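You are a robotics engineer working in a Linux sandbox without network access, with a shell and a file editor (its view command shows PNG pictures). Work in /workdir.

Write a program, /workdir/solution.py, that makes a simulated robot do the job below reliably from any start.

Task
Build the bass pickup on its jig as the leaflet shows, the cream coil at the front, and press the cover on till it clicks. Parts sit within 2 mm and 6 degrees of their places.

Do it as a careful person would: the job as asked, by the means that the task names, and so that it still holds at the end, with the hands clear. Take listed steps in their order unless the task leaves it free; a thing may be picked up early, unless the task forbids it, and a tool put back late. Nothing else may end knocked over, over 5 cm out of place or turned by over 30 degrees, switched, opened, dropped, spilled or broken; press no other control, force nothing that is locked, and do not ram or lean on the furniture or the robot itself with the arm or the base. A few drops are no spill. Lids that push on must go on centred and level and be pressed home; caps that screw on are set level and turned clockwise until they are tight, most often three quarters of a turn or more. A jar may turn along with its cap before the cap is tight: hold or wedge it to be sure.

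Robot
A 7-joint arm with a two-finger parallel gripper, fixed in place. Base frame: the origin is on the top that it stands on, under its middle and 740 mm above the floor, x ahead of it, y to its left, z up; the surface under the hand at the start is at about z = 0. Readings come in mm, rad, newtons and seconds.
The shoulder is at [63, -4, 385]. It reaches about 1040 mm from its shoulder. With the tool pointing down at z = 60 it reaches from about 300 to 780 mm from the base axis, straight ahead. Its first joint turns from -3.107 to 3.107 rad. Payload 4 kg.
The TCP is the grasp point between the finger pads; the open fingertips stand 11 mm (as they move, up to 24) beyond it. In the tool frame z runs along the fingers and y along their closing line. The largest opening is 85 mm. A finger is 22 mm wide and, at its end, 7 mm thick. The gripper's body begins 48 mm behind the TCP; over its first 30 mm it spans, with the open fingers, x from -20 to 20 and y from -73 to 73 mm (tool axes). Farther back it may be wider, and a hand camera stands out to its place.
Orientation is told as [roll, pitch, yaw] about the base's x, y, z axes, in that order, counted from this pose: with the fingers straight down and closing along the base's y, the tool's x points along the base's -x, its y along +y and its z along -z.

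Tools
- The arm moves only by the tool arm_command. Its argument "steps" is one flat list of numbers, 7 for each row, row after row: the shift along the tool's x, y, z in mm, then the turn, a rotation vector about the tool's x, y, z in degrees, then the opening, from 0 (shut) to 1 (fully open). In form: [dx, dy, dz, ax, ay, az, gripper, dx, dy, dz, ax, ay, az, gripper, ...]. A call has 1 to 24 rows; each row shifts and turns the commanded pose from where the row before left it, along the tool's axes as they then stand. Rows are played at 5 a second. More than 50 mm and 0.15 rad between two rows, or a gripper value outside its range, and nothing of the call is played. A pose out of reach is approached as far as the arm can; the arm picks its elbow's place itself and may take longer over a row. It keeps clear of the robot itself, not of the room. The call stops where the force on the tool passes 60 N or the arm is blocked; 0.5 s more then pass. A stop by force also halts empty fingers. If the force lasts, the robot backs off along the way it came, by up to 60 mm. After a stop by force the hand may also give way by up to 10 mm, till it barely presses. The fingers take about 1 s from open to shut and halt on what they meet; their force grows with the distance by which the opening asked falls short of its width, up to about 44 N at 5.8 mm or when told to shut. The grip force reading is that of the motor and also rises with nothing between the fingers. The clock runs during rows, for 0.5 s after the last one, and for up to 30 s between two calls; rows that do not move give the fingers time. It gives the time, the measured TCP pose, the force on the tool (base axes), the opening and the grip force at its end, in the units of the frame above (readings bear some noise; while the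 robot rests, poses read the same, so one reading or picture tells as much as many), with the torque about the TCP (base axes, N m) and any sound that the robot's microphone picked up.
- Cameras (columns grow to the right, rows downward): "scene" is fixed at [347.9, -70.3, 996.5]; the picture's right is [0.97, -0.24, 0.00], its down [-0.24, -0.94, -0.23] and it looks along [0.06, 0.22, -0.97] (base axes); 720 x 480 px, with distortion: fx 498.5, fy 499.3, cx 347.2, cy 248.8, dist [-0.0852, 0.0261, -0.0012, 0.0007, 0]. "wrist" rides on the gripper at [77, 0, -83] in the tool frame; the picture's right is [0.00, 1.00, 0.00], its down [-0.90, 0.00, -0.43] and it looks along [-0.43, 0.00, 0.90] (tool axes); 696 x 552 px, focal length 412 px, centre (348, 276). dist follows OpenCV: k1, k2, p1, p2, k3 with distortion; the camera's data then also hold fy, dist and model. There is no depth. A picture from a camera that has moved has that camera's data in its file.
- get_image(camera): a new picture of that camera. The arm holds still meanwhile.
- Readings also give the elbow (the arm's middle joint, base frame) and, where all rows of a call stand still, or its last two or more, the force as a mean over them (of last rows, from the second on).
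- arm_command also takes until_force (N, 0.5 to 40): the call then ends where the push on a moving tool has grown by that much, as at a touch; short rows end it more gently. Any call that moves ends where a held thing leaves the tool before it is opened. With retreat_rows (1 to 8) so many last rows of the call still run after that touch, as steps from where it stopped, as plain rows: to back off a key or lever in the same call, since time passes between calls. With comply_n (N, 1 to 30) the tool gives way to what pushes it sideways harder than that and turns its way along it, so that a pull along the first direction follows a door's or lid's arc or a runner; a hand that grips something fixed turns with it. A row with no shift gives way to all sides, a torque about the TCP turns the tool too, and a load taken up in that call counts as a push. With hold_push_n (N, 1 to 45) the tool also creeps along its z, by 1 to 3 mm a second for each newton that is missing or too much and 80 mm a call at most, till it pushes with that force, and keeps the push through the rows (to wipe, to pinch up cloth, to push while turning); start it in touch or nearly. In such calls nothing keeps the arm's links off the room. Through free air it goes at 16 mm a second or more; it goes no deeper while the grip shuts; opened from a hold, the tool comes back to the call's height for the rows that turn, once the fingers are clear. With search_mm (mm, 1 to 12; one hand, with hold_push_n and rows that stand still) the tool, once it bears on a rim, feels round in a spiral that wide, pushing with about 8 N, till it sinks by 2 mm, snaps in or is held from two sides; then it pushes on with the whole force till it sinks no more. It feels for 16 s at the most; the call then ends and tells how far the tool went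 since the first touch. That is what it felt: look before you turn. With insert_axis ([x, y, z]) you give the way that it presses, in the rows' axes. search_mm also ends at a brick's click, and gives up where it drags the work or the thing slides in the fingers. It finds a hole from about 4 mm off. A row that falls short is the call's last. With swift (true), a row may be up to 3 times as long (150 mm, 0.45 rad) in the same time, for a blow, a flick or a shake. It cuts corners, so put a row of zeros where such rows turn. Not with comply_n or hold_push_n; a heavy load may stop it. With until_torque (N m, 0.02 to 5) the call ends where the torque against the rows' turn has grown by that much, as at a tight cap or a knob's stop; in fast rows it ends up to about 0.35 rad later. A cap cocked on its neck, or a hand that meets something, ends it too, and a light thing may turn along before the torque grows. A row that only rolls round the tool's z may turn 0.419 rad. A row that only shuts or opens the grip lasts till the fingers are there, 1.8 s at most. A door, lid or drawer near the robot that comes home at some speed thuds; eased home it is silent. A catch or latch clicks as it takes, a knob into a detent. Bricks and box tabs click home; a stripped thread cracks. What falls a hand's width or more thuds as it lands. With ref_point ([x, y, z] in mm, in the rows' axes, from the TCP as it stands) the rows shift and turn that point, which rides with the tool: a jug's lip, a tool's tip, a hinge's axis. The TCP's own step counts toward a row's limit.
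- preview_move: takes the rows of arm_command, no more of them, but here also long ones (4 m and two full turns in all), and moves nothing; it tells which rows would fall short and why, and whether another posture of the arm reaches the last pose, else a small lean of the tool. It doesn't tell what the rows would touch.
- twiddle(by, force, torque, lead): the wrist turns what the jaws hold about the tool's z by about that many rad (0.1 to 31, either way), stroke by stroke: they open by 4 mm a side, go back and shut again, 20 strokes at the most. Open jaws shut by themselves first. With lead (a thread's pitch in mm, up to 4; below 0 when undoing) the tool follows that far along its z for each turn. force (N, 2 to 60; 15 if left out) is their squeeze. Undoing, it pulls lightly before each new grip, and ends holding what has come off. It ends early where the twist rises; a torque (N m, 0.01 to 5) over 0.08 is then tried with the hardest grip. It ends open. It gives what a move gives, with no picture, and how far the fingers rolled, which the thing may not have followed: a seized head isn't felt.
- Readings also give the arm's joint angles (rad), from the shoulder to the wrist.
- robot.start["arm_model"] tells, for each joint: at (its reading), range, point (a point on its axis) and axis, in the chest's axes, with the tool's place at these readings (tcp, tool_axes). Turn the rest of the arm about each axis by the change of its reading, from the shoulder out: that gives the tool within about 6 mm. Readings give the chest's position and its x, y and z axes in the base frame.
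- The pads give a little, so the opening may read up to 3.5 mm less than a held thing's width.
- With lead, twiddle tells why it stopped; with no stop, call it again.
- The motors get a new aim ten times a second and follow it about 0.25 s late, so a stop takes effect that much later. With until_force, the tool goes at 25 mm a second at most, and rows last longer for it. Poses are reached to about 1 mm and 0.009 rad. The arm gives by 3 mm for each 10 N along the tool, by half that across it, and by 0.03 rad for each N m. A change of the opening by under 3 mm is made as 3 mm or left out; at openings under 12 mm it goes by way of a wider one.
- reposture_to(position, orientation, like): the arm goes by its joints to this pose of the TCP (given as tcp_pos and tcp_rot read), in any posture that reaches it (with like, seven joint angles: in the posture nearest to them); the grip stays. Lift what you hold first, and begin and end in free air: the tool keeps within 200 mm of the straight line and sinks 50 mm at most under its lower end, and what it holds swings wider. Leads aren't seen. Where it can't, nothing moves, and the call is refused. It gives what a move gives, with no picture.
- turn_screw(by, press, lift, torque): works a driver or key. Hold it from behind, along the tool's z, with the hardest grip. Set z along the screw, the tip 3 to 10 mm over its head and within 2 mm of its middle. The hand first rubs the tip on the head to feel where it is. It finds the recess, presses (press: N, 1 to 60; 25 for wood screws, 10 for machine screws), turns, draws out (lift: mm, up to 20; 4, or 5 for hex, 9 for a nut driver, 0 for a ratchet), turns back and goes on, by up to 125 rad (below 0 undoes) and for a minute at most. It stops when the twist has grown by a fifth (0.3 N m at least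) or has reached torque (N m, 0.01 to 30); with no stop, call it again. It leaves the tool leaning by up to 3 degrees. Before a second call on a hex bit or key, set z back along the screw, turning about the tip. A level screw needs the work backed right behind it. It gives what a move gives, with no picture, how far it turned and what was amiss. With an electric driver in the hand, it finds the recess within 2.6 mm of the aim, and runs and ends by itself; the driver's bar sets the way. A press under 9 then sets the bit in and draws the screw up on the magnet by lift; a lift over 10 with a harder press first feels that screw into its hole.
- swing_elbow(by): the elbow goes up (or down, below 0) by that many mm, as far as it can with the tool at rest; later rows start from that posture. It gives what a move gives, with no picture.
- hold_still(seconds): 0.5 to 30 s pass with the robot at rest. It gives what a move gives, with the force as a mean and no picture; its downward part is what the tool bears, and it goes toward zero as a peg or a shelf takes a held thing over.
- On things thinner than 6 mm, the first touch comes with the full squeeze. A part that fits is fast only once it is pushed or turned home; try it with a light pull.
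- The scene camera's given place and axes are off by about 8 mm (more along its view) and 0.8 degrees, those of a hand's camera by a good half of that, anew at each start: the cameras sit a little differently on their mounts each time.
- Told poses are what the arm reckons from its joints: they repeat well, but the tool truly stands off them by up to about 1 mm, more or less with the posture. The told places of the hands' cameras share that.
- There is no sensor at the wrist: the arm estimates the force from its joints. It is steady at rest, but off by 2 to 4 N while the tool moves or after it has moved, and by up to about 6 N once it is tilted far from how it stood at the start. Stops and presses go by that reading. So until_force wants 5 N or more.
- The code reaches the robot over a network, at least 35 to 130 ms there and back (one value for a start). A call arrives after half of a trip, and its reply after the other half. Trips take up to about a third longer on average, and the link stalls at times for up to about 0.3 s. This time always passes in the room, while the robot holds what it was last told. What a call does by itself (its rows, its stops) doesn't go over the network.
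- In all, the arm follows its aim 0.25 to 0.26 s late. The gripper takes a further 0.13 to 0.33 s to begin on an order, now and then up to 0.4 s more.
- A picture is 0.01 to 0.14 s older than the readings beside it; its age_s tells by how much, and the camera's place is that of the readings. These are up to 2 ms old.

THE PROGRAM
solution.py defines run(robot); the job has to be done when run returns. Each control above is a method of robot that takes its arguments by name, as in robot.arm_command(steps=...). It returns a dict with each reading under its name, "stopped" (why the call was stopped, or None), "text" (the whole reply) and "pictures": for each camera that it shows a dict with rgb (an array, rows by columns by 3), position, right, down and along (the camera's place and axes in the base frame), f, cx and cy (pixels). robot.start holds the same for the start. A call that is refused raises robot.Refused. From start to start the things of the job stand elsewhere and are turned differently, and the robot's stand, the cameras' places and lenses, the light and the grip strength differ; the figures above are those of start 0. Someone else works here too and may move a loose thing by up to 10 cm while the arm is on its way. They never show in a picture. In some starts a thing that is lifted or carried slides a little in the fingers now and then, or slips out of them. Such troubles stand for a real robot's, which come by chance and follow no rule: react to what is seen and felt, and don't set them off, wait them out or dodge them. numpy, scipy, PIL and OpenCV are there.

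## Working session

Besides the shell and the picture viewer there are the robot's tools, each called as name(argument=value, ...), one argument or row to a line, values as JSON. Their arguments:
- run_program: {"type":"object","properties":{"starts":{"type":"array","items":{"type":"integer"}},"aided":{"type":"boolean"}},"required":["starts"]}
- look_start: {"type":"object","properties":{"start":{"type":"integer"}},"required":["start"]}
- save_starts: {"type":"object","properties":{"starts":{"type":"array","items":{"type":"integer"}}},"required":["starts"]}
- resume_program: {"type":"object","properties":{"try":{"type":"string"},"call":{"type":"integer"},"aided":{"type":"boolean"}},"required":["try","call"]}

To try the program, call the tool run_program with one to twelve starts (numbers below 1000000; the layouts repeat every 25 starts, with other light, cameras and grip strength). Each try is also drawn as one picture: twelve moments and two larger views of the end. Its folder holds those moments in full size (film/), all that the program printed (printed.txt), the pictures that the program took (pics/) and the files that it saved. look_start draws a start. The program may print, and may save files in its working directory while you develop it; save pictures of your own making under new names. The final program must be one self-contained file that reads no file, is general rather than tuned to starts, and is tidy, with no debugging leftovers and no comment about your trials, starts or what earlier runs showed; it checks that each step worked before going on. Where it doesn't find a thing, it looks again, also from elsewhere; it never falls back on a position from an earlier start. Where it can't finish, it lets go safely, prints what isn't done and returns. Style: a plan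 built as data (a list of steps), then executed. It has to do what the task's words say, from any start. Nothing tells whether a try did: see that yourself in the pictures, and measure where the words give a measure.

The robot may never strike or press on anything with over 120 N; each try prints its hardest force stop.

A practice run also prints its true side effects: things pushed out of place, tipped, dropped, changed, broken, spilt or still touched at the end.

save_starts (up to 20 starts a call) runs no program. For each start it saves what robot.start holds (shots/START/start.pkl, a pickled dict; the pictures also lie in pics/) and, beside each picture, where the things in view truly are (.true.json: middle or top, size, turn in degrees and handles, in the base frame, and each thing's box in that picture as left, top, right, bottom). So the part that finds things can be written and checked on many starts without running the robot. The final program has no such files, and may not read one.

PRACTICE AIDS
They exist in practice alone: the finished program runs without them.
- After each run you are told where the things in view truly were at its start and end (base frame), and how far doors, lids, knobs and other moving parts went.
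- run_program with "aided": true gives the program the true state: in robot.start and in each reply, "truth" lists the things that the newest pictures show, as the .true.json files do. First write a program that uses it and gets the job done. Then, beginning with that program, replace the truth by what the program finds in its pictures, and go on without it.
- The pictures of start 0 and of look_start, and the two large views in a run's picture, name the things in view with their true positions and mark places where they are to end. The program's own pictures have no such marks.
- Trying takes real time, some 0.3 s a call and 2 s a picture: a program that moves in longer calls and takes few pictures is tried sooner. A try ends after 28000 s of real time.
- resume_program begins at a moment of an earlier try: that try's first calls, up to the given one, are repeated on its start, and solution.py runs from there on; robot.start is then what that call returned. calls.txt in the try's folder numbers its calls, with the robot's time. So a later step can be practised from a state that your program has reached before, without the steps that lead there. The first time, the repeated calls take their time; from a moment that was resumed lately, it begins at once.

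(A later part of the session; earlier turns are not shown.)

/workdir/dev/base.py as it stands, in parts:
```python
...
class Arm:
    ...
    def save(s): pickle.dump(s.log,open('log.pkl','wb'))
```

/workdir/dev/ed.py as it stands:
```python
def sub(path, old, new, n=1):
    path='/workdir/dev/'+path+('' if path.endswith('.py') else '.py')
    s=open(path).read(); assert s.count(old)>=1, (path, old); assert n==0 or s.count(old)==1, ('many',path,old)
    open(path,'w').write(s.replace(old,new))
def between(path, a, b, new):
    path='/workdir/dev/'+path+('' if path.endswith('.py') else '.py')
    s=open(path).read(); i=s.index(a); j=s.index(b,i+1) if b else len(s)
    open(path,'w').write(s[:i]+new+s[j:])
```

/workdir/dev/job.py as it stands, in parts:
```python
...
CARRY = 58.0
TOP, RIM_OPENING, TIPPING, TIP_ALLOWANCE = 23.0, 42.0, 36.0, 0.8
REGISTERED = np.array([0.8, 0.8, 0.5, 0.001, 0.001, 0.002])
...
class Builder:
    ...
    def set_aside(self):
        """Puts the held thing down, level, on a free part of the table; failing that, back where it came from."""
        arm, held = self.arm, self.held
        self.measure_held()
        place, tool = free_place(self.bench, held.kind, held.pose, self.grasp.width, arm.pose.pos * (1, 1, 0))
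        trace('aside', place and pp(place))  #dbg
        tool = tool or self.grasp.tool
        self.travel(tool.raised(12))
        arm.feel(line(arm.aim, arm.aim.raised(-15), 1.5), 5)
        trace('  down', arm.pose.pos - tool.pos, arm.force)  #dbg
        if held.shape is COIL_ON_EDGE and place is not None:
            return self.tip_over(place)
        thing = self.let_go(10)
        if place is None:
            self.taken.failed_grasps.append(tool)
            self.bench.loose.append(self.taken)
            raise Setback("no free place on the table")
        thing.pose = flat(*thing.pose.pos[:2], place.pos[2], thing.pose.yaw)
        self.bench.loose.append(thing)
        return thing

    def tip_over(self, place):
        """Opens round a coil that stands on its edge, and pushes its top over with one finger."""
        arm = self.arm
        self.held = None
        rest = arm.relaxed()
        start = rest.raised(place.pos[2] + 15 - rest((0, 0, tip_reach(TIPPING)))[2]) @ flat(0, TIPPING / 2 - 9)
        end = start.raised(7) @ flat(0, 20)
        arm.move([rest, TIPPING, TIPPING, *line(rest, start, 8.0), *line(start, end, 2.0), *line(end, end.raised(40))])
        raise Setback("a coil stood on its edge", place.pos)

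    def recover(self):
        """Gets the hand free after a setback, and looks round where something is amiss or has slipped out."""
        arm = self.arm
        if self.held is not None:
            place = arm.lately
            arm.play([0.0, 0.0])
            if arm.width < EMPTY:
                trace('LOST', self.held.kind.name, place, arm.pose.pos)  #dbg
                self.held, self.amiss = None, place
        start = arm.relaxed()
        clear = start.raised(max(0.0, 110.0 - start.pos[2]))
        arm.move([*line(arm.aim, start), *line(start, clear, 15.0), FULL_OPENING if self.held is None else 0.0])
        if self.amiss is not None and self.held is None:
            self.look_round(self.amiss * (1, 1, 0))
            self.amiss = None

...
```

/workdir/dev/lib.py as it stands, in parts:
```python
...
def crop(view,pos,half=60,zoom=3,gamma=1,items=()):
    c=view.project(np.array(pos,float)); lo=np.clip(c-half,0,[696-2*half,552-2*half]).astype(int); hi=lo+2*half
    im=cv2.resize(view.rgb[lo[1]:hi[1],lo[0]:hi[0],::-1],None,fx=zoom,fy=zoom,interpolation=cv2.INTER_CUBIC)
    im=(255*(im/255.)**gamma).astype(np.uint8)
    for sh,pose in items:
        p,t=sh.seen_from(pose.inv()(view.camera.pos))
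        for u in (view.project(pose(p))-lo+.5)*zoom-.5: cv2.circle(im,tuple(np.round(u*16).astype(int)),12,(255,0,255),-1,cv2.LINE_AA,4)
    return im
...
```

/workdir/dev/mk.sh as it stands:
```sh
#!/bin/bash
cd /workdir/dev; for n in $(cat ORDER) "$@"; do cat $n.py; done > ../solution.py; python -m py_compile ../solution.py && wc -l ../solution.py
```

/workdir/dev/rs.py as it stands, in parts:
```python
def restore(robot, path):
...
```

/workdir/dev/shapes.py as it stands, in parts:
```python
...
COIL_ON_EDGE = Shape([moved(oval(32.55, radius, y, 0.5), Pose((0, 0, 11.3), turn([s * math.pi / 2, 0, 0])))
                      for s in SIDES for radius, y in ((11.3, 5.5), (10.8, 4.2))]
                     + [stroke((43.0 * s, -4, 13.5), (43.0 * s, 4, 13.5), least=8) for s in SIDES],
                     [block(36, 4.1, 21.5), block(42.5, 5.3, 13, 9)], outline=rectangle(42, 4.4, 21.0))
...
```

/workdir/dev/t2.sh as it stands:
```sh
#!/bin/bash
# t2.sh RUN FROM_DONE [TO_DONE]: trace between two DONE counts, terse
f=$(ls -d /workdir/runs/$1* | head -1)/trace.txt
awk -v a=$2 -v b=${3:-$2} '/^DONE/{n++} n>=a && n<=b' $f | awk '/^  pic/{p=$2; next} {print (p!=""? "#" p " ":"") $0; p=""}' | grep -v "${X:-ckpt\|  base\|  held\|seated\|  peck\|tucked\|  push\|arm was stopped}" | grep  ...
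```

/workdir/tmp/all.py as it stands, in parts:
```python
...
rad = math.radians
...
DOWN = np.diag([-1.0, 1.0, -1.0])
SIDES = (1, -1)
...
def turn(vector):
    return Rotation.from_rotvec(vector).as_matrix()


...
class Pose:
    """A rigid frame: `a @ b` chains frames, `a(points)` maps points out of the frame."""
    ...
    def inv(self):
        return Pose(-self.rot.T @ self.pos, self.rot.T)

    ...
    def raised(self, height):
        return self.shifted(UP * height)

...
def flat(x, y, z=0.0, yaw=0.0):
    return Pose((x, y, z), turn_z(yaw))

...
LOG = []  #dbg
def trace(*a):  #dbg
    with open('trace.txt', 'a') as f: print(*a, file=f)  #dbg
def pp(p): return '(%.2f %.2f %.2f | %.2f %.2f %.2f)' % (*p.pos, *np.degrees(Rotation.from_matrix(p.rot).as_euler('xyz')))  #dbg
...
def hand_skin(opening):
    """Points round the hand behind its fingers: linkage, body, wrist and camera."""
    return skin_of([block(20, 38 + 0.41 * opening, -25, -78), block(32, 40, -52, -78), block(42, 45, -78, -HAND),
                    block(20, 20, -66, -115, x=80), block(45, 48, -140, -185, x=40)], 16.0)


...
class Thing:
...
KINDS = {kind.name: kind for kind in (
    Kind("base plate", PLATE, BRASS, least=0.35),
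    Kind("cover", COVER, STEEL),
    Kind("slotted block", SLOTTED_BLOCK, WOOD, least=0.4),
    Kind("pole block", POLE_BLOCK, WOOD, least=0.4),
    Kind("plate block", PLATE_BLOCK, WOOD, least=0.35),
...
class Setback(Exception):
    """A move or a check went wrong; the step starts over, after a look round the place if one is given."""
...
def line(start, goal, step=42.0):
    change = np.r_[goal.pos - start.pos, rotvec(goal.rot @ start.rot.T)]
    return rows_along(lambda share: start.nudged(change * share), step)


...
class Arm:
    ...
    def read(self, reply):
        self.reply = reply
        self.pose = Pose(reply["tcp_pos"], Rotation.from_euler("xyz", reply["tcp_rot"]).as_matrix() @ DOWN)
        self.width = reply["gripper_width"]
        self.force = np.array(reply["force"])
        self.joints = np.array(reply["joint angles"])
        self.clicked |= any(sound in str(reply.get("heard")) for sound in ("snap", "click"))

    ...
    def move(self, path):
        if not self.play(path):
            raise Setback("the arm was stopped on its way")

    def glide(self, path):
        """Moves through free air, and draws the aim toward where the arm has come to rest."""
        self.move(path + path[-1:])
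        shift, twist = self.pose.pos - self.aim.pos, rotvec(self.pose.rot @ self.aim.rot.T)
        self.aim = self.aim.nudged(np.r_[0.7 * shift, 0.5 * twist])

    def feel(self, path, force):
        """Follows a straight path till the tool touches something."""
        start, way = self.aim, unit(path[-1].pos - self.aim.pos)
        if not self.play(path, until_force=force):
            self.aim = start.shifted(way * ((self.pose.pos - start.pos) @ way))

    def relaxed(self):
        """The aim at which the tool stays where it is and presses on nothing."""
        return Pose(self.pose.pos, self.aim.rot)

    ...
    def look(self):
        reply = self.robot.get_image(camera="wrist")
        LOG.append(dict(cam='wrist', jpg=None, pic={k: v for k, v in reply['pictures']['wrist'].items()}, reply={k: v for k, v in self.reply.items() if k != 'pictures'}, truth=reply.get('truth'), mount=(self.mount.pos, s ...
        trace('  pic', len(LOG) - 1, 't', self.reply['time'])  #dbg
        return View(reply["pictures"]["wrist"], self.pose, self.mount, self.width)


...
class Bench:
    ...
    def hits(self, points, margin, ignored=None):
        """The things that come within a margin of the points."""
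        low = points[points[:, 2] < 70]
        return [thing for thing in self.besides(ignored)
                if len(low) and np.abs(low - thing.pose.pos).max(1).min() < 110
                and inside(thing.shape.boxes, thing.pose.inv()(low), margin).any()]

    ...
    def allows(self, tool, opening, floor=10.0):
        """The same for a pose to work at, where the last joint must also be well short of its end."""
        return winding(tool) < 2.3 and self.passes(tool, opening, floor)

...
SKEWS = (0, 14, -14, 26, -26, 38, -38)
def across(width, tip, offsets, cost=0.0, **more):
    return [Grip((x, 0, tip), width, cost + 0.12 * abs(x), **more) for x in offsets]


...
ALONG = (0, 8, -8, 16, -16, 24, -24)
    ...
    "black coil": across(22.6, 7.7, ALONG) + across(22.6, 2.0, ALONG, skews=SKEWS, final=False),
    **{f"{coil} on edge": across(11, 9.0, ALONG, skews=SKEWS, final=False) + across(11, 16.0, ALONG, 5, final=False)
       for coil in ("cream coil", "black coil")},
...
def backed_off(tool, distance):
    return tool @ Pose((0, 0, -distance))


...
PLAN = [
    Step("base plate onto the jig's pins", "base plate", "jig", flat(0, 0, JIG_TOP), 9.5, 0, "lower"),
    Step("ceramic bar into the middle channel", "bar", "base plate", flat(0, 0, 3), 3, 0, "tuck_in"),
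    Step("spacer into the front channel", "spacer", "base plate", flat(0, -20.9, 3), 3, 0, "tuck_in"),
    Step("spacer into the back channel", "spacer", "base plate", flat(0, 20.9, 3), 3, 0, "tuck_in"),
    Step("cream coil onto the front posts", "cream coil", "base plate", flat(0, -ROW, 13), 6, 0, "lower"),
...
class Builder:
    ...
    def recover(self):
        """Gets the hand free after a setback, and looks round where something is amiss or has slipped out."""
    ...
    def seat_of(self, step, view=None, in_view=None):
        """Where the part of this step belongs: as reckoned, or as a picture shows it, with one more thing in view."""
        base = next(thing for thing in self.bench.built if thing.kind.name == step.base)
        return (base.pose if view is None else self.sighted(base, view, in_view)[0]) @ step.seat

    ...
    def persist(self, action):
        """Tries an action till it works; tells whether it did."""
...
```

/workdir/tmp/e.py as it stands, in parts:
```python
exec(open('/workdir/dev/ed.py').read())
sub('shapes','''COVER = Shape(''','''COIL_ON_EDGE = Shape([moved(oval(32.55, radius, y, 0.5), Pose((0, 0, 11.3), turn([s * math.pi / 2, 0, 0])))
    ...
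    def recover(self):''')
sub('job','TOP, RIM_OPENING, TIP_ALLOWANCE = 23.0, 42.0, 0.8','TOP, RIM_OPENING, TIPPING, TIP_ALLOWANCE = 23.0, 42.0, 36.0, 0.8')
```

```bash
cd /workdir; dev/t2.sh 031_start155 4 5 | head -40; echo; sed -n 155,180p runs/031_start155/calls.txt | cut -c1-150; echo; dev/t2.sh 031_start162 1 1 | grep -v stock | head -40;
```

```text
DONE spacer into the back channel 277.4 call 133
#41 again cream coil [((0.8), '(359.2 -589.3 0 | 0 0 70.5)', ), ((0.3), '(362.4 -580.1 0 | 0 0 70.5)', )]
take cream coil tool (359.2 -589.3 26.2 | 0 0 70.5) 22.6 35 T
 shut (-0.7 0.6 0.3 | 0 0.1 -0.2) 22.4 33.3
INJ cream coil 32
LOST cream coil [ 359.2 -589.3 58.03] [ 359. -589.4 78.6]
#45 stock slotted block 0.8 (326.8 -238.4 0 | 0 0 -89.9)
 stock pole block 0.8 (200.4 -243.9 -0.2 | 0 0 -90.0)
 stock plate block 0.8 (184.9 -611.9 -0.5 | 0 0 -77.6)
 stock tray 0.6 (262.1 -91.7 -0.8 | 0 0 -89.9)
 stock black coil 0.6 (342.0 -361.2 -0.5 | 0 0 72.9)
 stock pole 0.7 (430.6 -254.6 -0.6 | 0 0 -89.9)
 stock pole 0.7 (26.6 -313.9 0.4 | 0 0 -89.9)
 stock pole 0.7 (104.4 -287.8 0.1 | 0 0 -89.9)
 stock pole 0.6 (250.4 -316.6 -0.2 | 0 0 -89.9)
 stock pole 0.7 (40.3 -411.2 -0.3 | 0 0 -89.9)
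 stock pole 0.7 (157.5 -369.2 -0.6 | 0 0 -89.9)
 stock pole 0.7 (63.1 -550.7 0 | 0 0 -89.9)
 stock cover 0.8 (284.0 -611.1 0.2 | 0 0 81.6)
 stock cream coil 0.8 (363.6 -591.1 0 | 0 0 83.1)
 stock pole 0.7 (251.9 -532.6 0 | 0 0 -89.9)
#46 again cream coil [((0.9), '(363.7 -591.3 0.1 | 0 0 83.1)', ), ((0.3), '(362.5 -601.4 0.1 | 0 0 83.1)', )]
take cream coil tool (363.7 -591.3 26.3 | 0 0 83.1) 22.6 35 T
 shut (0.4 1.1 0.2 | 0.1 0 0) 22.4 33.5
DONE cream coil onto the front posts 339.2 call 164
#49 again black coil [((0.7), '(341.8 -361.0 -0.5 | 0 0 72.7)', )]
take black coil tool (341.8 -361.0 30.8 | 0 0 72.7) 22.6 35 T
 shut (0.1 0.2 -0.2 | 0.1 -0.2 -0.2) 22.4 33.2
 ! 170 353.4 stopped in row 8: the held thing left the tool [] {}
 short stopped in row 8: the held thing left the tool [0.3 0.5 0.42] [-0.6 0.8 0.3 1.8 -0.5 0.5 -0.5 ]
LOST black coil [ 341.8 -361.0 58.88] [ 342.1 -360.2 88.8]
#53 stock pole block 0.8 (200.4 -243.9 -0.2 | 0 0 -90.0)
 stock plate block 0.8 (184.9 -611.9 -0.5 | 0 0 -77.6)
 stock tray 0.6 (262.1 -91.7 -0.8 | 0 0 -89.9)
 stock pole 0.7 (430.6 -254.6 -0.6 | 0 0 -89.9)
 stock pole 0.7 (26.6 -313.9 0.4 | 0 0 -89.9)
 stock pole 0.7 (104.4 -287.8 0.1 | 0 0 -89.9)
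 stock pole 0.7 (40.3 -411.2 -0.3 | 0 0 -89.9)
 stock pole 0.7 (157.5 -369.2 -0.6 | 0 0 -89.9)
 stock pole 0.7 (63.1 -550.7 0 | 0 0 -89.9)

155 320.5 s arm_command
156 322.6 s arm_command
157 325.2 s arm_command
158 327.7 s arm_command
159 327.8 s get_image
160 329.2 s arm_command
161 331.7 s arm_command
162 335.5 s arm_command
163 339.2 s arm_command
164 339.4 s get_image
165 343.8 s arm_command
166 344.0 s get_image
167 347.2 s arm_command
168 349.6 s arm_command
169 351.3 s arm_command
170 353.4 s arm_command
171 354.5 s arm_command
172 357.3 s arm_command
173 360.4 s arm_command
174 360.5 s get_image
175 362.3 s arm_command
176 362.5 s get_image
177 364.4 s arm_command
178 364.5 s get_image
179 366.3 s arm_command
180 366.7 s get_image

DONE base plate onto the jig's pins 147.2 call 70
#24 again bar [((0.6), '(663.9 -137.4 -0.4 | 0 0 150.9)', ), ((0.3), '(657.0 -144.8 -0.4 | 0 0 150.8)', )]
take bar tool (663.9 -137.4 28.3 | 0 0 150.9) 10 22 T
 shut (0 0.5 -0.2 | -0.1 -0.1 -0.1) 10.0 31.2
INJ bar 26
LOST bar [ 663.9 -137.4 54.03] [ 663.7 -137.5 73.9]
#29 again bar [((0.7), '(662.6 -142.7 -0.7 | 0 0 136.3)', ), ((0.4), '(671.9 -138.1 -0.7 | 0 0 136.7)', )]
take bar tool (662.6 -142.7 28.0 | 0 0 136.3) 10 22 T
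 shut (-0.5 -0.1 -0.1 | 0.2 -0.1 0) 10.0 30.6
INJ carry bar [-24. 68. 100.]
LOST bar [ 632.1 -209.0 100. ] [ 602. -275. 67.9]
#34 again bar [((0.6), '(602.4 -237.8 10.6 | 0 0 137.1)', ), ((0.5), '(600.3 -235.9 10.5 | 0 0 137.1)', )]
!! no way to grasp the bar
!! no way to grasp the bar
!! no way to grasp the bar
!! no way to grasp the bar
!! no way to grasp the bar
!! no way to grasp the bar
!! no way to grasp the bar
!! no way to grasp the bar
!! no way to grasp the bar
!! no way to grasp the bar
!! no way to grasp the bar
!! no way to grasp the bar
```

```bash
cd /workdir; cat > dev/x2.py <<'EOF'

def run(robot):
    builder, k, tool = restore(robot, STATE)
    step = PLAN[k]
    builder.held = None
    if SEATED:
        builder.bench.built.append(Thing(KINDS[step.part], builder.seat_of(step)))
    builder.arm.aim = builder.arm.pose
    builder.amiss = np.array(PLACE, float)
    try:
        builder.recover()
        for _ in range(STEPS):
            if not builder.persist(builder.do_next_step):
                trace('FAILED'); break
        builder.persist(builder.withdraw)
    except Exception:
        import traceback; trace(traceback.format_exc())
    pickle.dump(LOG, open('log.pkl', 'wb'))
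EOF
cat > dev/x4.py <<'EOF'
STATE, SEATED, PLACE, STEPS = '/workdir/runs/031_start155/state_159.pkl', True, (342, -361, 0), 1
EOF
dev/mk.sh rs x2 x4; sed -n 95,110p runs/031_start162/calls.txt; grep -n "^DONE\|LOST\|INJ\|ckpt" runs/031_start170/trace.txt | tail -12
```

```text
1830 ../solution.py
95 194.5 s arm_command
96 196.6 s arm_command
97 198.9 s arm_command
98 201.7 s arm_command
99 203.8 s arm_command
100 203.9 s get_image
101 205.7 s arm_command
102 205.7 s get_image
103 207.6 s arm_command
104 207.6 s get_image
105 209.4 s arm_command
106 209.5 s get_image
107 228.9 s arm_command
108 229.0 s get_image
109 241.3 s arm_command
110 244.3 s arm_command
171:INJ base plate 33
173:LOST base plate [ 108.87 -470.24   53.  ] [ 108.9 -469.8   72.7]
204:  ckpt 163
209:DONE base plate onto the jig's pins 349.9 call 168
217:  ckpt 176
223:DONE ceramic bar into the middle channel 377.3 call 181
228:INJ spacer 29
230:LOST spacer [ 263.74 -335.22   67.95] [ 263.6 -335.1   88.3]
256:INJ spacer 41
258:LOST spacer [ 332.16 -329.61   79.95] [ 332.1 -329.1  100.2]
287:  ckpt 225
293:DONE spacer into the front channel 472.4 call 230
```

resume_program(
  try="031_start155",
  call=172,
  aided=true,
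)

```text
start 155: the program ran to its end; ended at 862 s after 274 calls; force stops 0; side effects: none; picture: runs/032_start155/film.png
truly, at the start (base frame, mm): pickup base plate middle [118.0, -673.0, 10.0], turned 59.0 degrees; ceramic bar middle [137.0, -480.0, 5.0], turned 71.0 degrees; maple spacer middle [293.0, -238.0, 14.0], turned -90.0 degrees; cream coil middle [358.0, -590.0, 6.0], turned -109.0 degrees; maple spacer middle [361.0, -238.0, 14.0], turned -90.0 degrees; black coil middle [341.0, -361.0, 6.0], turned 73.0 degrees; pole piece middle [40.0, -411.0, 12.0], turned 6.0 degrees; pole piece middle [250.0, -317.0, 12.0], turned 175.0 degrees; pole piece middle [26.0, -314.0, 12.0], turned -37.0 degrees; pole piece middle [157.0, -369.0, 12.0], turned 119.0 degrees; pole piece middle [62.0, -551.0, 12.0], turned 171.0 degrees; pole piece middle [251.0, -533.0, 12.0], turned -177.0 degrees; pole piece middle [104.0, -288.0, 12.0], turned -159.0 degrees; pole piece middle [430.0, -255.0, 12.0], turned 180.0 degrees; pickup cover middle [283.0, -611.0, 12.0], turned -98.0 degrees; plate block middle [185.0, -612.0, 8.0], turned -78.0 degrees
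truly, at the end (base frame, mm): pickup base plate middle [230.0, -420.0, 36.0], turned 90.0 degrees; ceramic bar middle [231.0, -421.0, 34.0], turned 90.0 degrees; maple spacer middle [210.0, -421.0, 34.0], turned -90.0 degrees; cream coil middle [219.0, -421.0, 45.0], turned -90.0 degrees; maple spacer middle [251.0, -421.0, 34.0], turned -90.0 degrees; black coil middle [315.0, -400.0, 11.0], turned 95.0 degrees; pole piece middle [40.0, -411.0, 12.0], turned 6.0 degrees; pole piece middle [250.0, -317.0, 12.0], turned 175.0 degrees; pole piece middle [26.0, -314.0, 12.0], turned -37.0 degrees; pole piece middle [157.0, -369.0, 12.0], turned 119.0 degrees; pole piece middle [62.0, -551.0, 12.0], turned 171.0 degrees; pole piece middle [251.0, -533.0, 12.0], turned -177.0 degrees; pole piece middle [104.0, -288.0, 12.0], turned -159.0 degrees; pole piece middle [430.0, -255.0, 12.0], turned 180.0 degrees; pickup cover middle [283.0, -611.0, 12.0], turned -98.0 degrees; slotted block middle [327.0, -238.0, 6.0], turned -90.0 degrees
```

```bash
cd /workdir; S='pole\|stock tray\|stock cover\|stock plate\|stock slot' dev/t2.sh 032_start155 0 1 | head -70
```

```text
 stock black coil on edge 0.6 (377.9 -376.9 0 | 0 0 65.9)
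#4 again black coil on edge [((0.7), '(378.2 -376.6 0 | 0 0 66.0)', )]
take black coil on edge tool (378.2 -376.6 32.9 | 0 0 66.0) 11 23 F
 shut (-0.3 0.3 0.3 | 0 0.1 0) 10.8 42.2
aside (350.4 -399.5 -0.3 | 0 0 96.0)
 down [ 1.0 -0.7 -2.1 ] [-0.5 -0.6 1.8]
!! a coil stood on its edge
 stock black coil on edge 0.7 (336.9 -400.9 -0.3 | 0 0 -84.0)
#10 again black coil on edge [((0.7), '(337.6 -403.6 -0.3 | 0 0 96.0)', )]
take black coil on edge tool (337.6 -403.6 32.6 | 0 0 96.0) 11 23 F
 shut (0.2 0 -0.3 | 0.1 -0.1 0) 10.8 43.2
 ! 193 422.8 stopped in row 7: the held thing left the tool [] {}
 short stopped in row 7: the held thing left the tool [ 1.0 0 -17.6 ] [-0.7 0.9 0.2 1.7 -0.4 0.5 -0.15]
LOST black coil on edge [ 337.6 -403.6 51.27] [ 338.6 -403.6 72.8]
 stock black coil on edge 0.6 (338.2 -406.3 0 | 0 0 85.5)
#15 again black coil on edge [((0.7), '(338.1 -407.1 -0.1 | 0 0 85.6)', )]
take black coil on edge tool (338.1 -407.1 32.9 | 0 0 85.6) 11 23 F
 shut (0.3 0 0 | 0.2 -0.1 -0.2) 10.8 42.5
aside (330.4 -399.5 -0.3 | 0 0 94.0)
 down [ 0.5 0 -2.81] [ 0.4 -0.5 1.7]
!! a coil stood on its edge
 stock black coil on edge 0.6 (318.9 -402.8 -0.3 | 0 0 -85.9)
#21 again black coil on edge [((0.7), '(319.3 -402.9 -0.3 | 0 0 93.9)', )]
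take black coil on edge tool (319.3 -402.9 32.6 | 0 0 93.9) 11 23 F
 shut (0.2 -0.5 0.1 | 0 -0.1 0.1) 10.8 42.5
aside (330.4 -399.5 -0.3 | 0 0 -85.9)
 down [-0.2 0.3 -3.04] [ 0.1 -0.5 1.1]
!! a coil stood on its edge
 stock black coil on edge 0.7 (318.6 -400.1 -0.2 | 0 0 -85.8)
#27 again black coil on edge [((0.7), '(319.1 -406.6 -0.2 | 0 0 94.1)', )]
take black coil on edge tool (319.1 -406.6 32.7 | 0 0 94.1) 11 23 F
 shut (-0.2 -0.1 0.6 | 0.1 0 0) 10.8 42.8
aside (330.4 -399.5 -0.3 | 0 0 -85.9)
 down [-0.1 -0.9 -2.63] [-0.3 1. 1.8]
!! a coil stood on its edge
 stock black coil on edge 0.6 (315.0 -404.9 -0.4 | 0 0 -86.3)
#33 again black coil on edge [((0.7), '(315.3 -407.5 -0.4 | 0 0 93.7)', )]
take black coil on edge tool (315.3 -407.5 32.5 | 0 0 93.7) 11 23 F
 shut (-0.6 0 0.9 | -0.2 -0.1 0) 10.8 42.7
aside (330.4 -399.5 -0.3 | 0 0 -85.9)
 down [ 0.3 -1.1 -2.88] [ 0.2 -2. -1.6]
!! a coil stood on its edge
 stock black coil on edge 0.6 (316.6 -403.4 -1.3 | 0 0 -86.0)
#39 again black coil on edge [((0.7), '(317.2 -406.6 -1.3 | 0 0 93.9)', )]
take black coil on edge tool (317.2 -406.6 31.7 | 0 0 93.9) 11 23 F
 shut (-0.9 -0.4 0.3 | 0 0.1 0) 10.8 42.9
aside (330.4 -399.5 -0.3 | 0 0 -85.9)
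 down [ 0.3 -1.2 -1.61] [0.6 0.5 3.4]
!! a coil stood on its edge
 stock black coil on edge 0.6 (317.8 -402.6 -0.5 | 0 0 -86.1)
#45 again black coil on edge [((0.7), '(318.2 -407.0 -0.5 | 0 0 93.9)', )]
take black coil on edge tool (318.2 -407.0 32.4 | 0 0 93.9) 11 23 F
 shut (-0.2 0 0.7 | 0 0 0.1) 10.8 42.7
aside (330.4 -399.5 -0.3 | 0 0 -85.9)
 down [0 0.1 -2.59] [ 1.2 -0.5 2.6]
!! a coil stood on its edge
 stock black coil on edge 0.6 (314.9 -402.1 -0.5 | 0 0 -86.4)
#51 again black coil on edge [((0.7), '(315.2 -402.0 -0.5 | 0 0 93.5)', )]
take black coil on edge tool (315.2 -402.0 32.4 | 0 0 93.5) 11 23 F
 shut (0.3 0.9 0.7 | 0 0 0) 10.8 42.9
aside (330.4 -399.5 -0.3 | 0 0 -85.9)
 down [ 1.5 0.6 -0.36] [-0.3 -0.4 1.4]
!! a coil stood on its edge
 stock black coil on edge 0.6 (317.1 -401.6 -0.8 | 0 0 -85.9)
#57 again black coil on edge [((0.7), '(317.4 -401.9 -0.8 | 0 0 94.1)', )]
take black coil on edge tool (317.4 -401.9 32.1 | 0 0 94.1) 11 23 F
 shut (-0.2 -0.4 -0.1 | 0.1 0 -0.1) 10.8 42.4
aside (330.4 -399.5 -0.3 | 0 0 -85.9)
 down [ 0.4 -0.5 -1.54] [ 0.6 -0.5 1.3]
!! a coil stood on its edge
```

View /workdir/runs/032_start155/film.png

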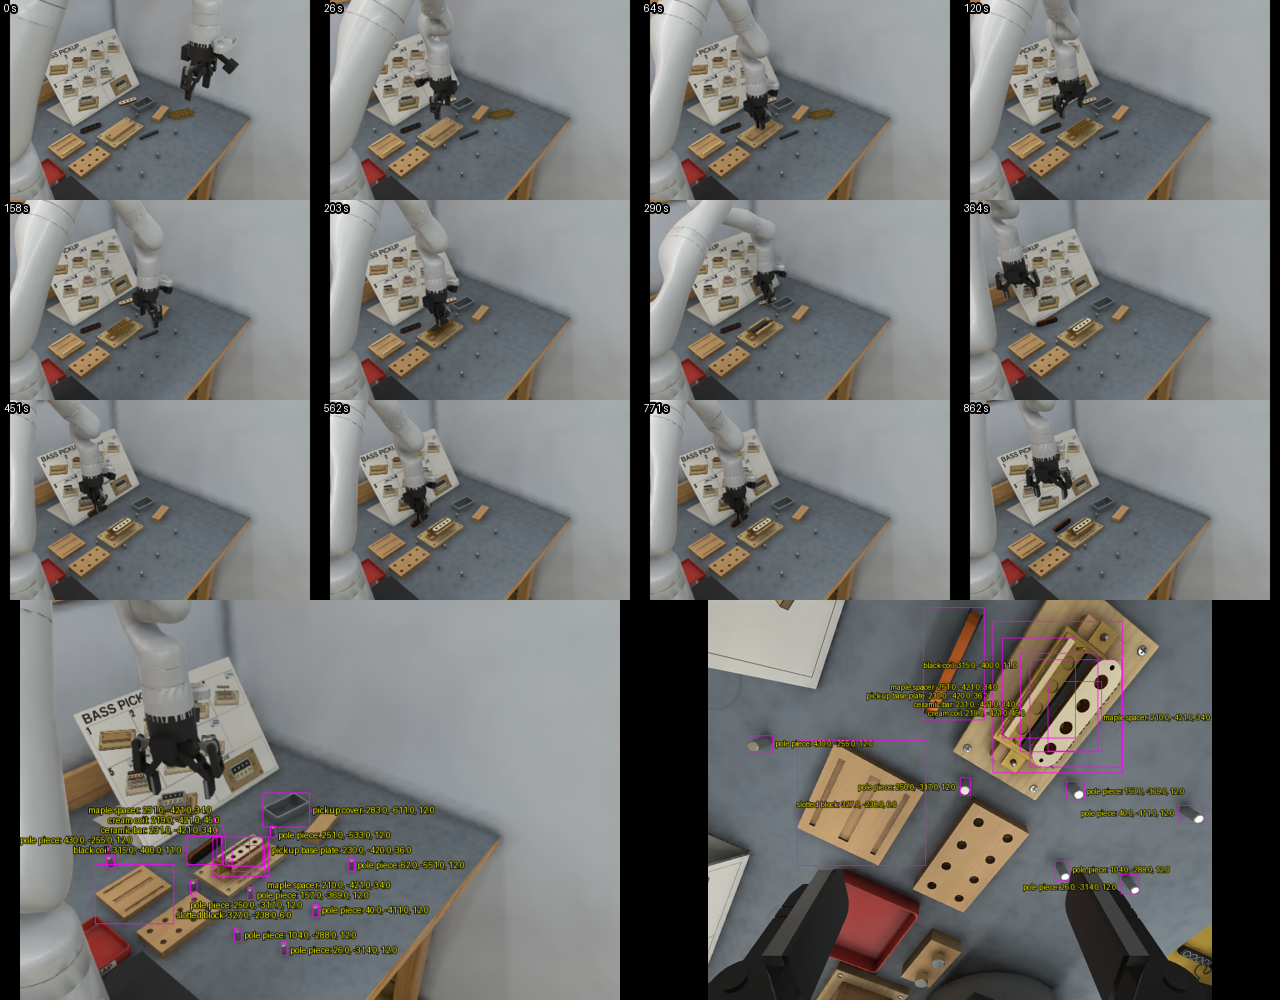

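```bash
cd /workdir; python - <<'EOF'
exec(open('/workdir/dev/ed.py').read())
s=open('dev/job.py').read()
a=s.index('    def tip_over(self, place):'); b=s.index('    def recover(self):')
s=s[:a]+'''    def tip_over(self, place):
        """Rolls a coil that stands on its edge past its balance, and draws the fingers off it."""
        arm, bench = self.arm, self.bench
        rest = arm.relaxed()
        tools = [(place @ Pose((0, 5.5 * s, 4), turn([-s * rad(40), 0, 0])) @ flat(0, -5.5 * s)) @ place.inv() @ rest
                 for s in SIDES]
        tool = min(tools, key=lambda tool: (not bench.allows(tool, 20), len(bench.hits(tool(hand_skin(20)), 6))))
        arm.move(line(rest, tool, 4.0))
        self.held = None
        arm.move([20.0, 20.0, *line(tool, backed_off(tool, 40), 5.0)])
        raise Setback("a coil stood on its edge", place.pos)

'''+s[b:]
s=s.replace('TOP, RIM_OPENING, TIPPING, TIP_ALLOWANCE = 23.0, 42.0, 36.0, 0.8','TOP, RIM_OPENING, TIP_ALLOWANCE = 23.0, 42.0, 0.8')
open('dev/job.py','w').write(s)
EOF
sed -i 's/for _ in range(STEPS):/globals().update(TRIES=5)\n        for _ in range(STEPS):/' dev/x2.py
dev/mk.sh rs x2 x4
```

```text
1833 ../solution.py
```

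resume_program(
  try="031_start155",
  call=172,
  aided=true,
)

```text
start 155: the program ran to its end; ended at 560 s after 110 calls; force stops 0; side effects: none; picture: runs/033_start155/film.png
truly, at the start (base frame, mm): pickup base plate middle [118.0, -673.0, 10.0], turned 59.0 degrees; ceramic bar middle [137.0, -480.0, 5.0], turned 71.0 degrees; maple spacer middle [293.0, -238.0, 14.0], turned -90.0 degrees; cream coil middle [358.0, -590.0, 6.0], turned -109.0 degrees; maple spacer middle [361.0, -238.0, 14.0], turned -90.0 degrees; black coil middle [341.0, -361.0, 6.0], turned 73.0 degrees; pole piece middle [40.0, -411.0, 12.0], turned 6.0 degrees; pole piece middle [250.0, -317.0, 12.0], turned 175.0 degrees; pole piece middle [26.0, -314.0, 12.0], turned -37.0 degrees; pole piece middle [157.0, -369.0, 12.0], turned 119.0 degrees; pole piece middle [62.0, -551.0, 12.0], turned 171.0 degrees; pole piece middle [251.0, -533.0, 12.0], turned -177.0 degrees; pole piece middle [104.0, -288.0, 12.0], turned -159.0 degrees; pole piece middle [430.0, -255.0, 12.0], turned 180.0 degrees; pickup cover middle [283.0, -611.0, 12.0], turned -98.0 degrees; plate block middle [185.0, -612.0, 8.0], turned -78.0 degrees
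truly, at the end (base frame, mm): pickup base plate middle [230.0, -420.0, 36.0], turned 90.0 degrees; ceramic bar middle [231.0, -421.0, 34.0], turned 90.0 degrees; maple spacer middle [210.0, -421.0, 34.0], turned -90.0 degrees; cream coil middle [219.0, -421.0, 45.0], turned -90.0 degrees; maple spacer middle [251.0, -421.0, 34.0], turned -90.0 degrees; black coil middle [312.0, -403.0, 6.0], turned 85.0 degrees; pole piece middle [40.0, -411.0, 12.0], turned 6.0 degrees; pole piece middle [250.0, -317.0, 12.0], turned 175.0 degrees; pole piece middle [26.0, -314.0, 12.0], turned -37.0 degrees; pole piece middle [157.0, -369.0, 12.0], turned 119.0 degrees; pole piece middle [62.0, -551.0, 12.0], turned 171.0 degrees; pole piece middle [251.0, -533.0, 12.0], turned -177.0 degrees; pole piece middle [104.0, -288.0, 12.0], turned -159.0 degrees; pole piece middle [430.0, -255.0, 12.0], turned 180.0 degrees; pickup cover middle [283.0, -611.0, 12.0], turned -98.0 degrees; slotted block middle [327.0, -238.0, 6.0], turned -90.0 degrees
```

```bash
cd /workdir; S='pole\|stock tray\|stock cover\|stock plate\|stock slot' dev/t2.sh 033_start155 0 1 | head -70
```

```text
 stock black coil on edge 0.6 (377.9 -376.7 -0.2 | 0 0 66.0)
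#4 again black coil on edge [((0.7), '(378.5 -375.6 -0.2 | 0 0 65.9)', )]
take black coil on edge tool (378.5 -375.6 32.7 | 0 0 65.9) 11 23 F
 shut (0 0 -0.4 | 0.1 0 0) 10.8 42.7
aside (350.4 -399.5 -0.3 | 0 0 96.0)
 down [ 0.6 -0.1 -1.44] [-0.3 0.3 0.7]
!! a coil stood on its edge
 stock black coil on edge 0.6 (351.5 -402.5 -0.7 | 0 0 -83.9)
#10 again black coil on edge [((0.7), '(351.4 -402.1 -0.7 | 0 0 96.0)', )]
take black coil on edge tool (351.4 -402.1 32.2 | 0 0 96.0) 11 23 F
 shut (0.2 0.3 -0.5 | -0.1 0 0.1) 10.8 42.6
aside (350.4 -399.5 -0.3 | 0 0 -83.9)
 down [ 0.2 0.1 -3.32] [0.5 1.1 1.2]
!! a coil stood on its edge
 stock black coil on edge 0.6 (351.8 -401.4 -0.6 | 0 0 -84.0)
#16 again black coil on edge [((0.7), '(352.0 -402.7 -0.6 | 0 0 96.1)', )]
take black coil on edge tool (352.0 -402.7 32.3 | 0 0 96.1) 11 23 F
 shut (-0.2 0.2 0.4 | 0.1 0.1 0) 10.8 42.8
aside (350.4 -399.5 -0.3 | 0 0 -83.9)
 down [ 0.1 -0.3 -3.03] [ 0.3 -0.1 2. ]
!! a coil stood on its edge
 stock black coil on edge 0.6 (350.1 -402.2 -0.9 | 0 0 -84.6)
#22 again black coil on edge [((0.8), '(350.4 -402.2 -0.9 | 0 0 95.4)', )]
take black coil on edge tool (350.4 -402.2 32.0 | 0 0 95.4) 11 23 F
 shut (0.3 0.3 -0.3 | 0 -0.1 0.2) 10.8 43.2
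aside (350.4 -399.5 -0.3 | 0 0 -83.9)
 down [ 0.7 0.6 -3.45] [-0.8 -0.8 -0.1]
!! a coil stood on its edge
 stock black coil on edge 0.7 (352.1 -398.6 -0.3 | 0 0 -83.8)
#28 again black coil on edge [((0.7), '(352.6 -401.8 -0.3 | 0 0 96.1)', )]
take black coil on edge tool (352.6 -401.8 32.6 | 0 0 96.1) 11 23 F
 shut (0.2 -0.1 0.3 | 0 0 0) 10.8 42.7
aside (350.4 -399.5 -0.3 | 0 0 -83.9)
 ! 257 543.5 stopped in row 5: the held thing left the tool [] {}
 short stopped in row 5: the held thing left the tool [0 -0.3 0.72] [-0.7 0.9 0.2 1.6 -0.4 0.5 -0.16]
LOST black coil on edge [ 352.6 -401.8 100. ] [ 350.4 -402.4 49.1]
 stock black coil 0.6 (312.5 -402.4 0.1 | 0 0 84.9)
FAILED
```

```bash
cd /workdir; python - <<'EOF'
exec(open('/workdir/dev/ed.py').read())
sub('job','''        self.held = None
        arm.move([20.0, 20.0, *line(tool, backed_off(tool, 40), 5.0)])
''','''        self.held = None
        trace('rolled', pp(place.inv() @ arm.pose @ Pose(rot=DOWN)), arm.force, arm.width); arm.look(); arm.move([20.0, 20.0]); arm.look(); arm.move(line(tool, backed_off(tool, 8), 4.0)); arm.look(); tool = arm.aim  #dbg
        arm.move([20.0, 20.0, *line(tool, backed_off(tool, 40), 5.0)])
        arm.look()  #dbg
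''')
EOF
sed -i 's/TRIES=5/TRIES=1/' dev/x2.py
dev/mk.sh rs x2 x4
```

```text
1835 ../solution.py
```

resume_program(
  try="031_start155",
  call=172,
  aided=true,
)

```text
start 155: the program ran to its end; ended at 417 s after 37 calls; force stops 0; side effects: none; picture: runs/034_start155/film.png
truly, at the start (base frame, mm): pickup base plate middle [118.0, -673.0, 10.0], turned 59.0 degrees; ceramic bar middle [137.0, -480.0, 5.0], turned 71.0 degrees; maple spacer middle [293.0, -238.0, 14.0], turned -90.0 degrees; cream coil middle [358.0, -590.0, 6.0], turned -109.0 degrees; maple spacer middle [361.0, -238.0, 14.0], turned -90.0 degrees; black coil middle [341.0, -361.0, 6.0], turned 73.0 degrees; pole piece middle [40.0, -411.0, 12.0], turned 6.0 degrees; pole piece middle [250.0, -317.0, 12.0], turned 175.0 degrees; pole piece middle [26.0, -314.0, 12.0], turned -37.0 degrees; pole piece middle [157.0, -369.0, 12.0], turned 119.0 degrees; pole piece middle [62.0, -551.0, 12.0], turned 171.0 degrees; pole piece middle [251.0, -533.0, 12.0], turned -177.0 degrees; pole piece middle [104.0, -288.0, 12.0], turned -159.0 degrees; pole piece middle [430.0, -255.0, 12.0], turned 180.0 degrees; pickup cover middle [283.0, -611.0, 12.0], turned -98.0 degrees; plate block middle [185.0, -612.0, 8.0], turned -78.0 degrees
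truly, at the end (base frame, mm): pickup base plate middle [230.0, -420.0, 36.0], turned 90.0 degrees; ceramic bar middle [231.0, -421.0, 34.0], turned 90.0 degrees; maple spacer middle [210.0, -421.0, 34.0], turned -90.0 degrees; cream coil middle [219.0, -421.0, 45.0], turned -90.0 degrees; maple spacer middle [251.0, -421.0, 34.0], turned -90.0 degrees; black coil middle [350.0, -401.0, 11.0], turned 96.0 degrees; pole piece middle [40.0, -411.0, 12.0], turned 6.0 degrees; pole piece middle [250.0, -317.0, 12.0], turned 175.0 degrees; pole piece middle [26.0, -314.0, 12.0], turned -37.0 degrees; pole piece middle [157.0, -369.0, 12.0], turned 119.0 degrees; pole piece middle [62.0, -551.0, 12.0], turned 171.0 degrees; pole piece middle [251.0, -533.0, 12.0], turned -177.0 degrees; pole piece middle [104.0, -288.0, 12.0], turned -159.0 degrees; pole piece middle [430.0, -255.0, 12.0], turned 180.0 degrees; pickup cover middle [283.0, -611.0, 12.0], turned -98.0 degrees; slotted block middle [327.0, -238.0, 6.0], turned -90.0 degrees
```

```bash
cd /workdir; grep -A6 rolled runs/034_start155/trace.txt; ls runs/034_start155/pics | tr '\n' ' '; python - <<'EOF'
from PIL import Image
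import glob
fs=sorted(glob.glob('/workdir/runs/034_start155/pics/*wrist.png'))
print(len(fs))
fs=fs[-9:-4]
W=Image.new('RGB',(400*3,320*2))
for i,f in enumerate(fs):
    W.paste(Image.open(f).crop((148,200,548,520)),(400*(i%3),320*(i//3)))
W.save('/workdir/tmp/a.png')
EOF
```

```text
rolled (-4.99 -23.25 34.00 | 40.11 0.29 0.13) [-0.6 -0.5 -3.3] 10.8
  pic 6 t 395.4
  pic 7 t 397.0
  pic 8 t 398.2
  pic 9 t 401.0
SETBACK a coil stood on its edge
  pic 10 t 406.9
206_wrist.json 206_wrist.png 209_wrist.json 209_wrist.png 211_wrist.json 211_wrist.png 213_wrist.json 213_wrist.png 215_wrist.json 215_wrist.png 218_wrist.json 218_wrist.png 223_wrist.json 223_wrist.png 227_wrist.json 227_wrist.png 229_wrist.json 229_wrist.png 231_wrist.json 231_wrist.png 234_wrist.json 234_wrist.png 237_wrist.json 237_wrist.png 239_wrist.json 239_wrist.png 241_wrist.json 241_wrist.png 243_wrist.json 243_wrist.png 15
```

View /workdir/tmp/a.png

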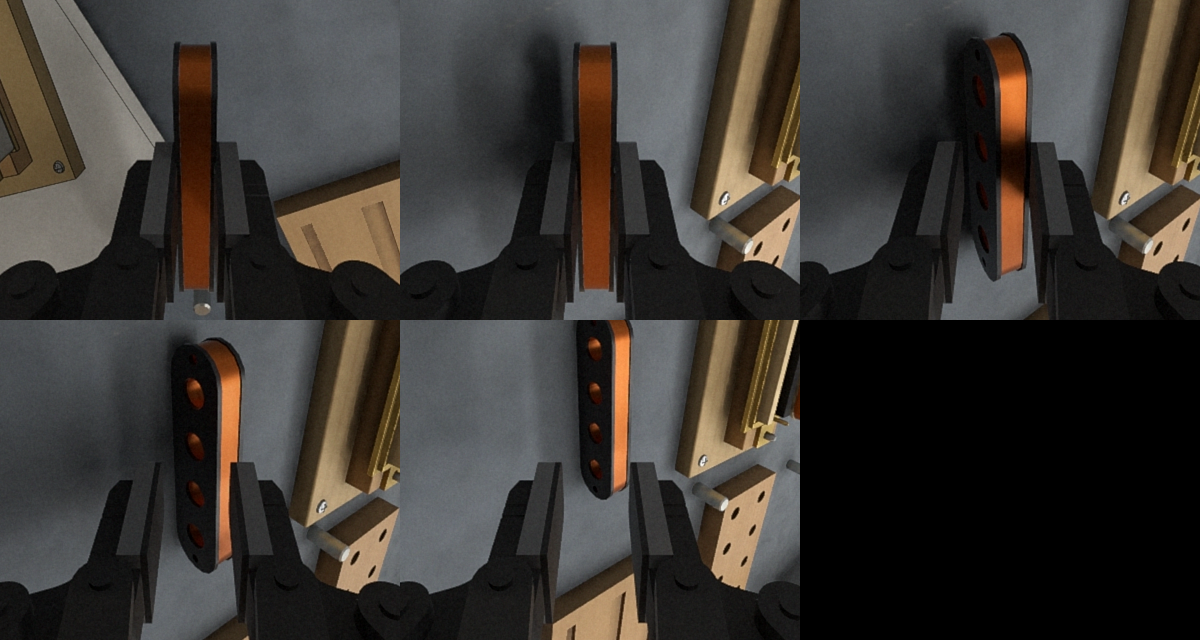

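```bash
cd /workdir; python - <<'EOF'
s=open('dev/job.py').read()
a=s.index('    def tip_over(self, place):'); b=s.index('    def recover(self):')
s=s[:a]+'''    def tip_over(self, place):
        """Rolls a coil that stands on its edge past its balance, sets that edge down and draws the fingers off."""
        arm, bench = self.arm, self.bench
        tools = [place @ Pose((0, 5.5 * s, 6), turn([-s * rad(42), 0, 0])) @ flat(0, -5.5 * s) @ self.held.pose.inv()
                 for s in SIDES]
        tool = min(tools, key=lambda tool: (not bench.allows(tool, 20), len(bench.hits(tool(hand_skin(20)), 8))))
        arm.glide(line(arm.aim, tool, 4.0))
        arm.feel(line(arm.aim, arm.aim.raised(-10), 1.5), 7)
        trace('rolled', pp(place.inv() @ arm.pose @ self.held.pose), arm.force, arm.width)  #dbg
        self.held = None
        arm.move([20.0, 20.0, *line(arm.aim, backed_off(arm.aim, 40), 5.0)])
        raise Setback("a coil stood on its edge", place.pos)

'''+s[b:]
old='''        arm.feel(line(arm.aim, arm.aim.raised(-15), 1.5), 5)
        trace('  down', arm.pose.pos - tool.pos, arm.force)  #dbg
        if held.shape is COIL_ON_EDGE and place is not None:
            return self.tip_over(place)
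'''
new='''        if held.shape is COIL_ON_EDGE and place is not None:
            return self.tip_over(place)
        arm.feel(line(arm.aim, arm.aim.raised(-15), 1.5), 5)
        trace('  down', arm.pose.pos - tool.pos, arm.force)  #dbg
'''
assert old in s
s=s.replace(old,new)
open('dev/job.py','w').write(s)
exec(open('/workdir/dev/ed.py').read())
sub('grasp','across(11, 9.0, ALONG, skews=SKEWS, final=False) + across(11, 16.0, ALONG, 5, final=False)','across(11, 13.0, ALONG, skews=SKEWS, final=False) + across(11, 17, ALONG, 5, final=False)')
EOF
sed -i 's/TRIES=1/TRIES=4/' dev/x2.py
dev/mk.sh rs x2 x4
```

```text
1834 ../solution.py
```

resume_program(
  try="031_start155",
  call=172,
  aided=true,
)

```text
start 155: the program ran to its end; ended at 441 s after 44 calls; force stops 0; side effects: none; picture: runs/035_start155/film.png
truly, at the start (base frame, mm): pickup base plate middle [118.0, -673.0, 10.0], turned 59.0 degrees; ceramic bar middle [137.0, -480.0, 5.0], turned 71.0 degrees; maple spacer middle [293.0, -238.0, 14.0], turned -90.0 degrees; cream coil middle [358.0, -590.0, 6.0], turned -109.0 degrees; maple spacer middle [361.0, -238.0, 14.0], turned -90.0 degrees; black coil middle [341.0, -361.0, 6.0], turned 73.0 degrees; pole piece middle [40.0, -411.0, 12.0], turned 6.0 degrees; pole piece middle [250.0, -317.0, 12.0], turned 175.0 degrees; pole piece middle [26.0, -314.0, 12.0], turned -37.0 degrees; pole piece middle [157.0, -369.0, 12.0], turned 119.0 degrees; pole piece middle [62.0, -551.0, 12.0], turned 171.0 degrees; pole piece middle [251.0, -533.0, 12.0], turned -177.0 degrees; pole piece middle [104.0, -288.0, 12.0], turned -159.0 degrees; pole piece middle [430.0, -255.0, 12.0], turned 180.0 degrees; pickup cover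 middle [283.0, -611.0, 12.0], turned -98.0 degrees; plate block middle [185.0, -612.0, 8.0], turned -78.0 degrees
truly, at the end (base frame, mm): pickup base plate middle [230.0, -420.0, 36.0], turned 90.0 degrees; ceramic bar middle [231.0, -421.0, 34.0], turned 90.0 degrees; maple spacer middle [210.0, -421.0, 34.0], turned -90.0 degrees; cream coil middle [219.0, -421.0, 45.0], turned -90.0 degrees; maple spacer middle [251.0, -421.0, 34.0], turned -90.0 degrees; black coil middle [242.0, -421.0, 45.0], turned 90.0 degrees; pole piece middle [40.0, -411.0, 12.0], turned 6.0 degrees; pole piece middle [250.0, -317.0, 12.0], turned 175.0 degrees; pole piece middle [26.0, -314.0, 12.0], turned -37.0 degrees; pole piece middle [157.0, -369.0, 12.0], turned 119.0 degrees; pole piece middle [62.0, -551.0, 12.0], turned 171.0 degrees; pole piece middle [251.0, -533.0, 12.0], turned -177.0 degrees; pole piece middle [104.0, -288.0, 12.0], turned -159.0 degrees; pole piece middle [430.0, -255.0, 12.0], turned 180.0 degrees; pickup cover middle [283.0, -611.0, 12.0], turned -98.0 degrees; pole block middle [200.0, -244.0, 8.0], turned -90.0 degrees
```

```bash
cd /workdir; S='pole\|stock tray\|stock cover\|stock plate\|stock slot' dev/t2.sh 035_start155 0 1 | head -20; cat > dev/x4.py <<'EOF'
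STATE, SEATED, PLACE, STEPS = '/workdir/runs/031_start162/state_65.pkl', True, (610, -230, 0), 1
EOF
sed -i 's/TRIES=4/TRIES=6/' dev/x2.py; dev/mk.sh rs x2 x4
```

```text
 stock black coil on edge 0.7 (379.9 -372.5 0.2 | 0 0 66.0)
#4 again black coil on edge [((0.7), '(378.7 -375.3 0.2 | 0 0 65.9)', )]
take black coil on edge tool (378.7 -375.3 37.2 | 0 0 65.9) 11 23 F
 shut (-0.7 0.1 -0.2 | -0.1 0 0.2) 10.8 42.2
aside (350.4 -399.5 -0.3 | 0 0 96.0)
rolled (-0.6 -2.2 3.0 | 42.2 -0.1 0) [ 0.9 -0.2 2.1] 10.8
!! a coil stood on its edge
 stock black coil 0.7 (365.9 -398.1 -0.3 | 0 0 -83.3)
#10 again black coil [((0.7), '(366.1 -398.1 -0.3 | 0 0 96.7)', ), ((0.2), '(367.4 -408.8 -0.3 | 0 0 96.8)', )]
take black coil tool (366.1 -398.1 31.1 | 0 0 96.7) 22.6 35 T
 shut (-0.4 -0.2 0.5 | 0.1 0 -0.1) 22.4 33.2
DONE black coil onto the back posts 439.8 call 201
1834 ../solution.py
```

resume_program(
  try="031_start162",
  call=98,
  aided=true,
)

```text
start 162: the program ran to its end; ended at 378 s after 69 calls; force stops 0; side effects: none; picture: runs/036_start162/film.png
truly, at the start (base frame, mm): pickup base plate middle [723.0, -547.0, 10.0], turned -156.0 degrees; ceramic bar middle [664.0, -138.0, 5.0], turned -29.0 degrees; maple spacer middle [505.0, -104.0, 14.0], turned -55.0 degrees; cream coil middle [817.0, -290.0, 6.0], turned -48.0 degrees; maple spacer middle [560.0, -65.0, 14.0], turned -55.0 degrees; black coil middle [700.0, -249.0, 6.0], turned -45.0 degrees; pole piece middle [613.0, -410.0, 12.0], turned -106.0 degrees; pole piece middle [488.0, -338.0, 12.0], turned -23.0 degrees; pole piece middle [453.0, -346.0, 12.0], turned -168.0 degrees; pole piece middle [561.0, -347.0, 12.0], turned 41.0 degrees; pole piece middle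 [651.0, -197.0, 12.0], turned 142.0 degrees; pole piece middle [516.0, -390.0, 12.0], turned 168.0 degrees; pole piece middle [558.0, -397.0, 12.0], turned -100.0 degrees; pole piece middle [602.0, -164.0, 12.0], turned -12.0 degrees; pickup cover middle [737.0, -380.0, 12.0], turned -33.0 degrees; thumb screw middle [323.0, -104.0, 20.0], turned -45.0 degrees
truly, at the end (base frame, mm): pickup base plate middle [602.0, -276.0, 36.0], turned -45.0 degrees; ceramic bar middle [602.0, -276.0, 34.0], turned -45.0 degrees; maple spacer middle [505.0, -104.0, 14.0], turned -55.0 degrees; cream coil middle [817.0, -290.0, 6.0], turned -48.0 degrees; maple spacer middle [560.0, -65.0, 14.0], turned -55.0 degrees; black coil middle [700.0, -249.0, 6.0], turned -45.0 degrees; pole piece middle [613.0, -410.0, 12.0], turned -106.0 degrees; pole piece middle [488.0, -338.0, 12.0], turned -23.0 degrees; pole piece middle [453.0, -346.0, 12.0], turned -168.0 degrees; pole piece middle [561.0, -347.0, 12.0], turned 41.0 degrees; pole piece middle [651.0, -197.0, 12.0], turned 142.0 degrees; pole piece middle [516.0, -390.0, 12.0], turned 168.0 degrees; pole piece middle [558.0, -397.0, 12.0], turned -100.0 degrees; pole piece middle [602.0, -164.0, 12.0], turned -12.0 degrees; pickup cover middle [737.0, -380.0, 12.0], turned -33.0 degrees; pole block middle [455.0, -173.0, 8.0], turned -45.0 degrees
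```

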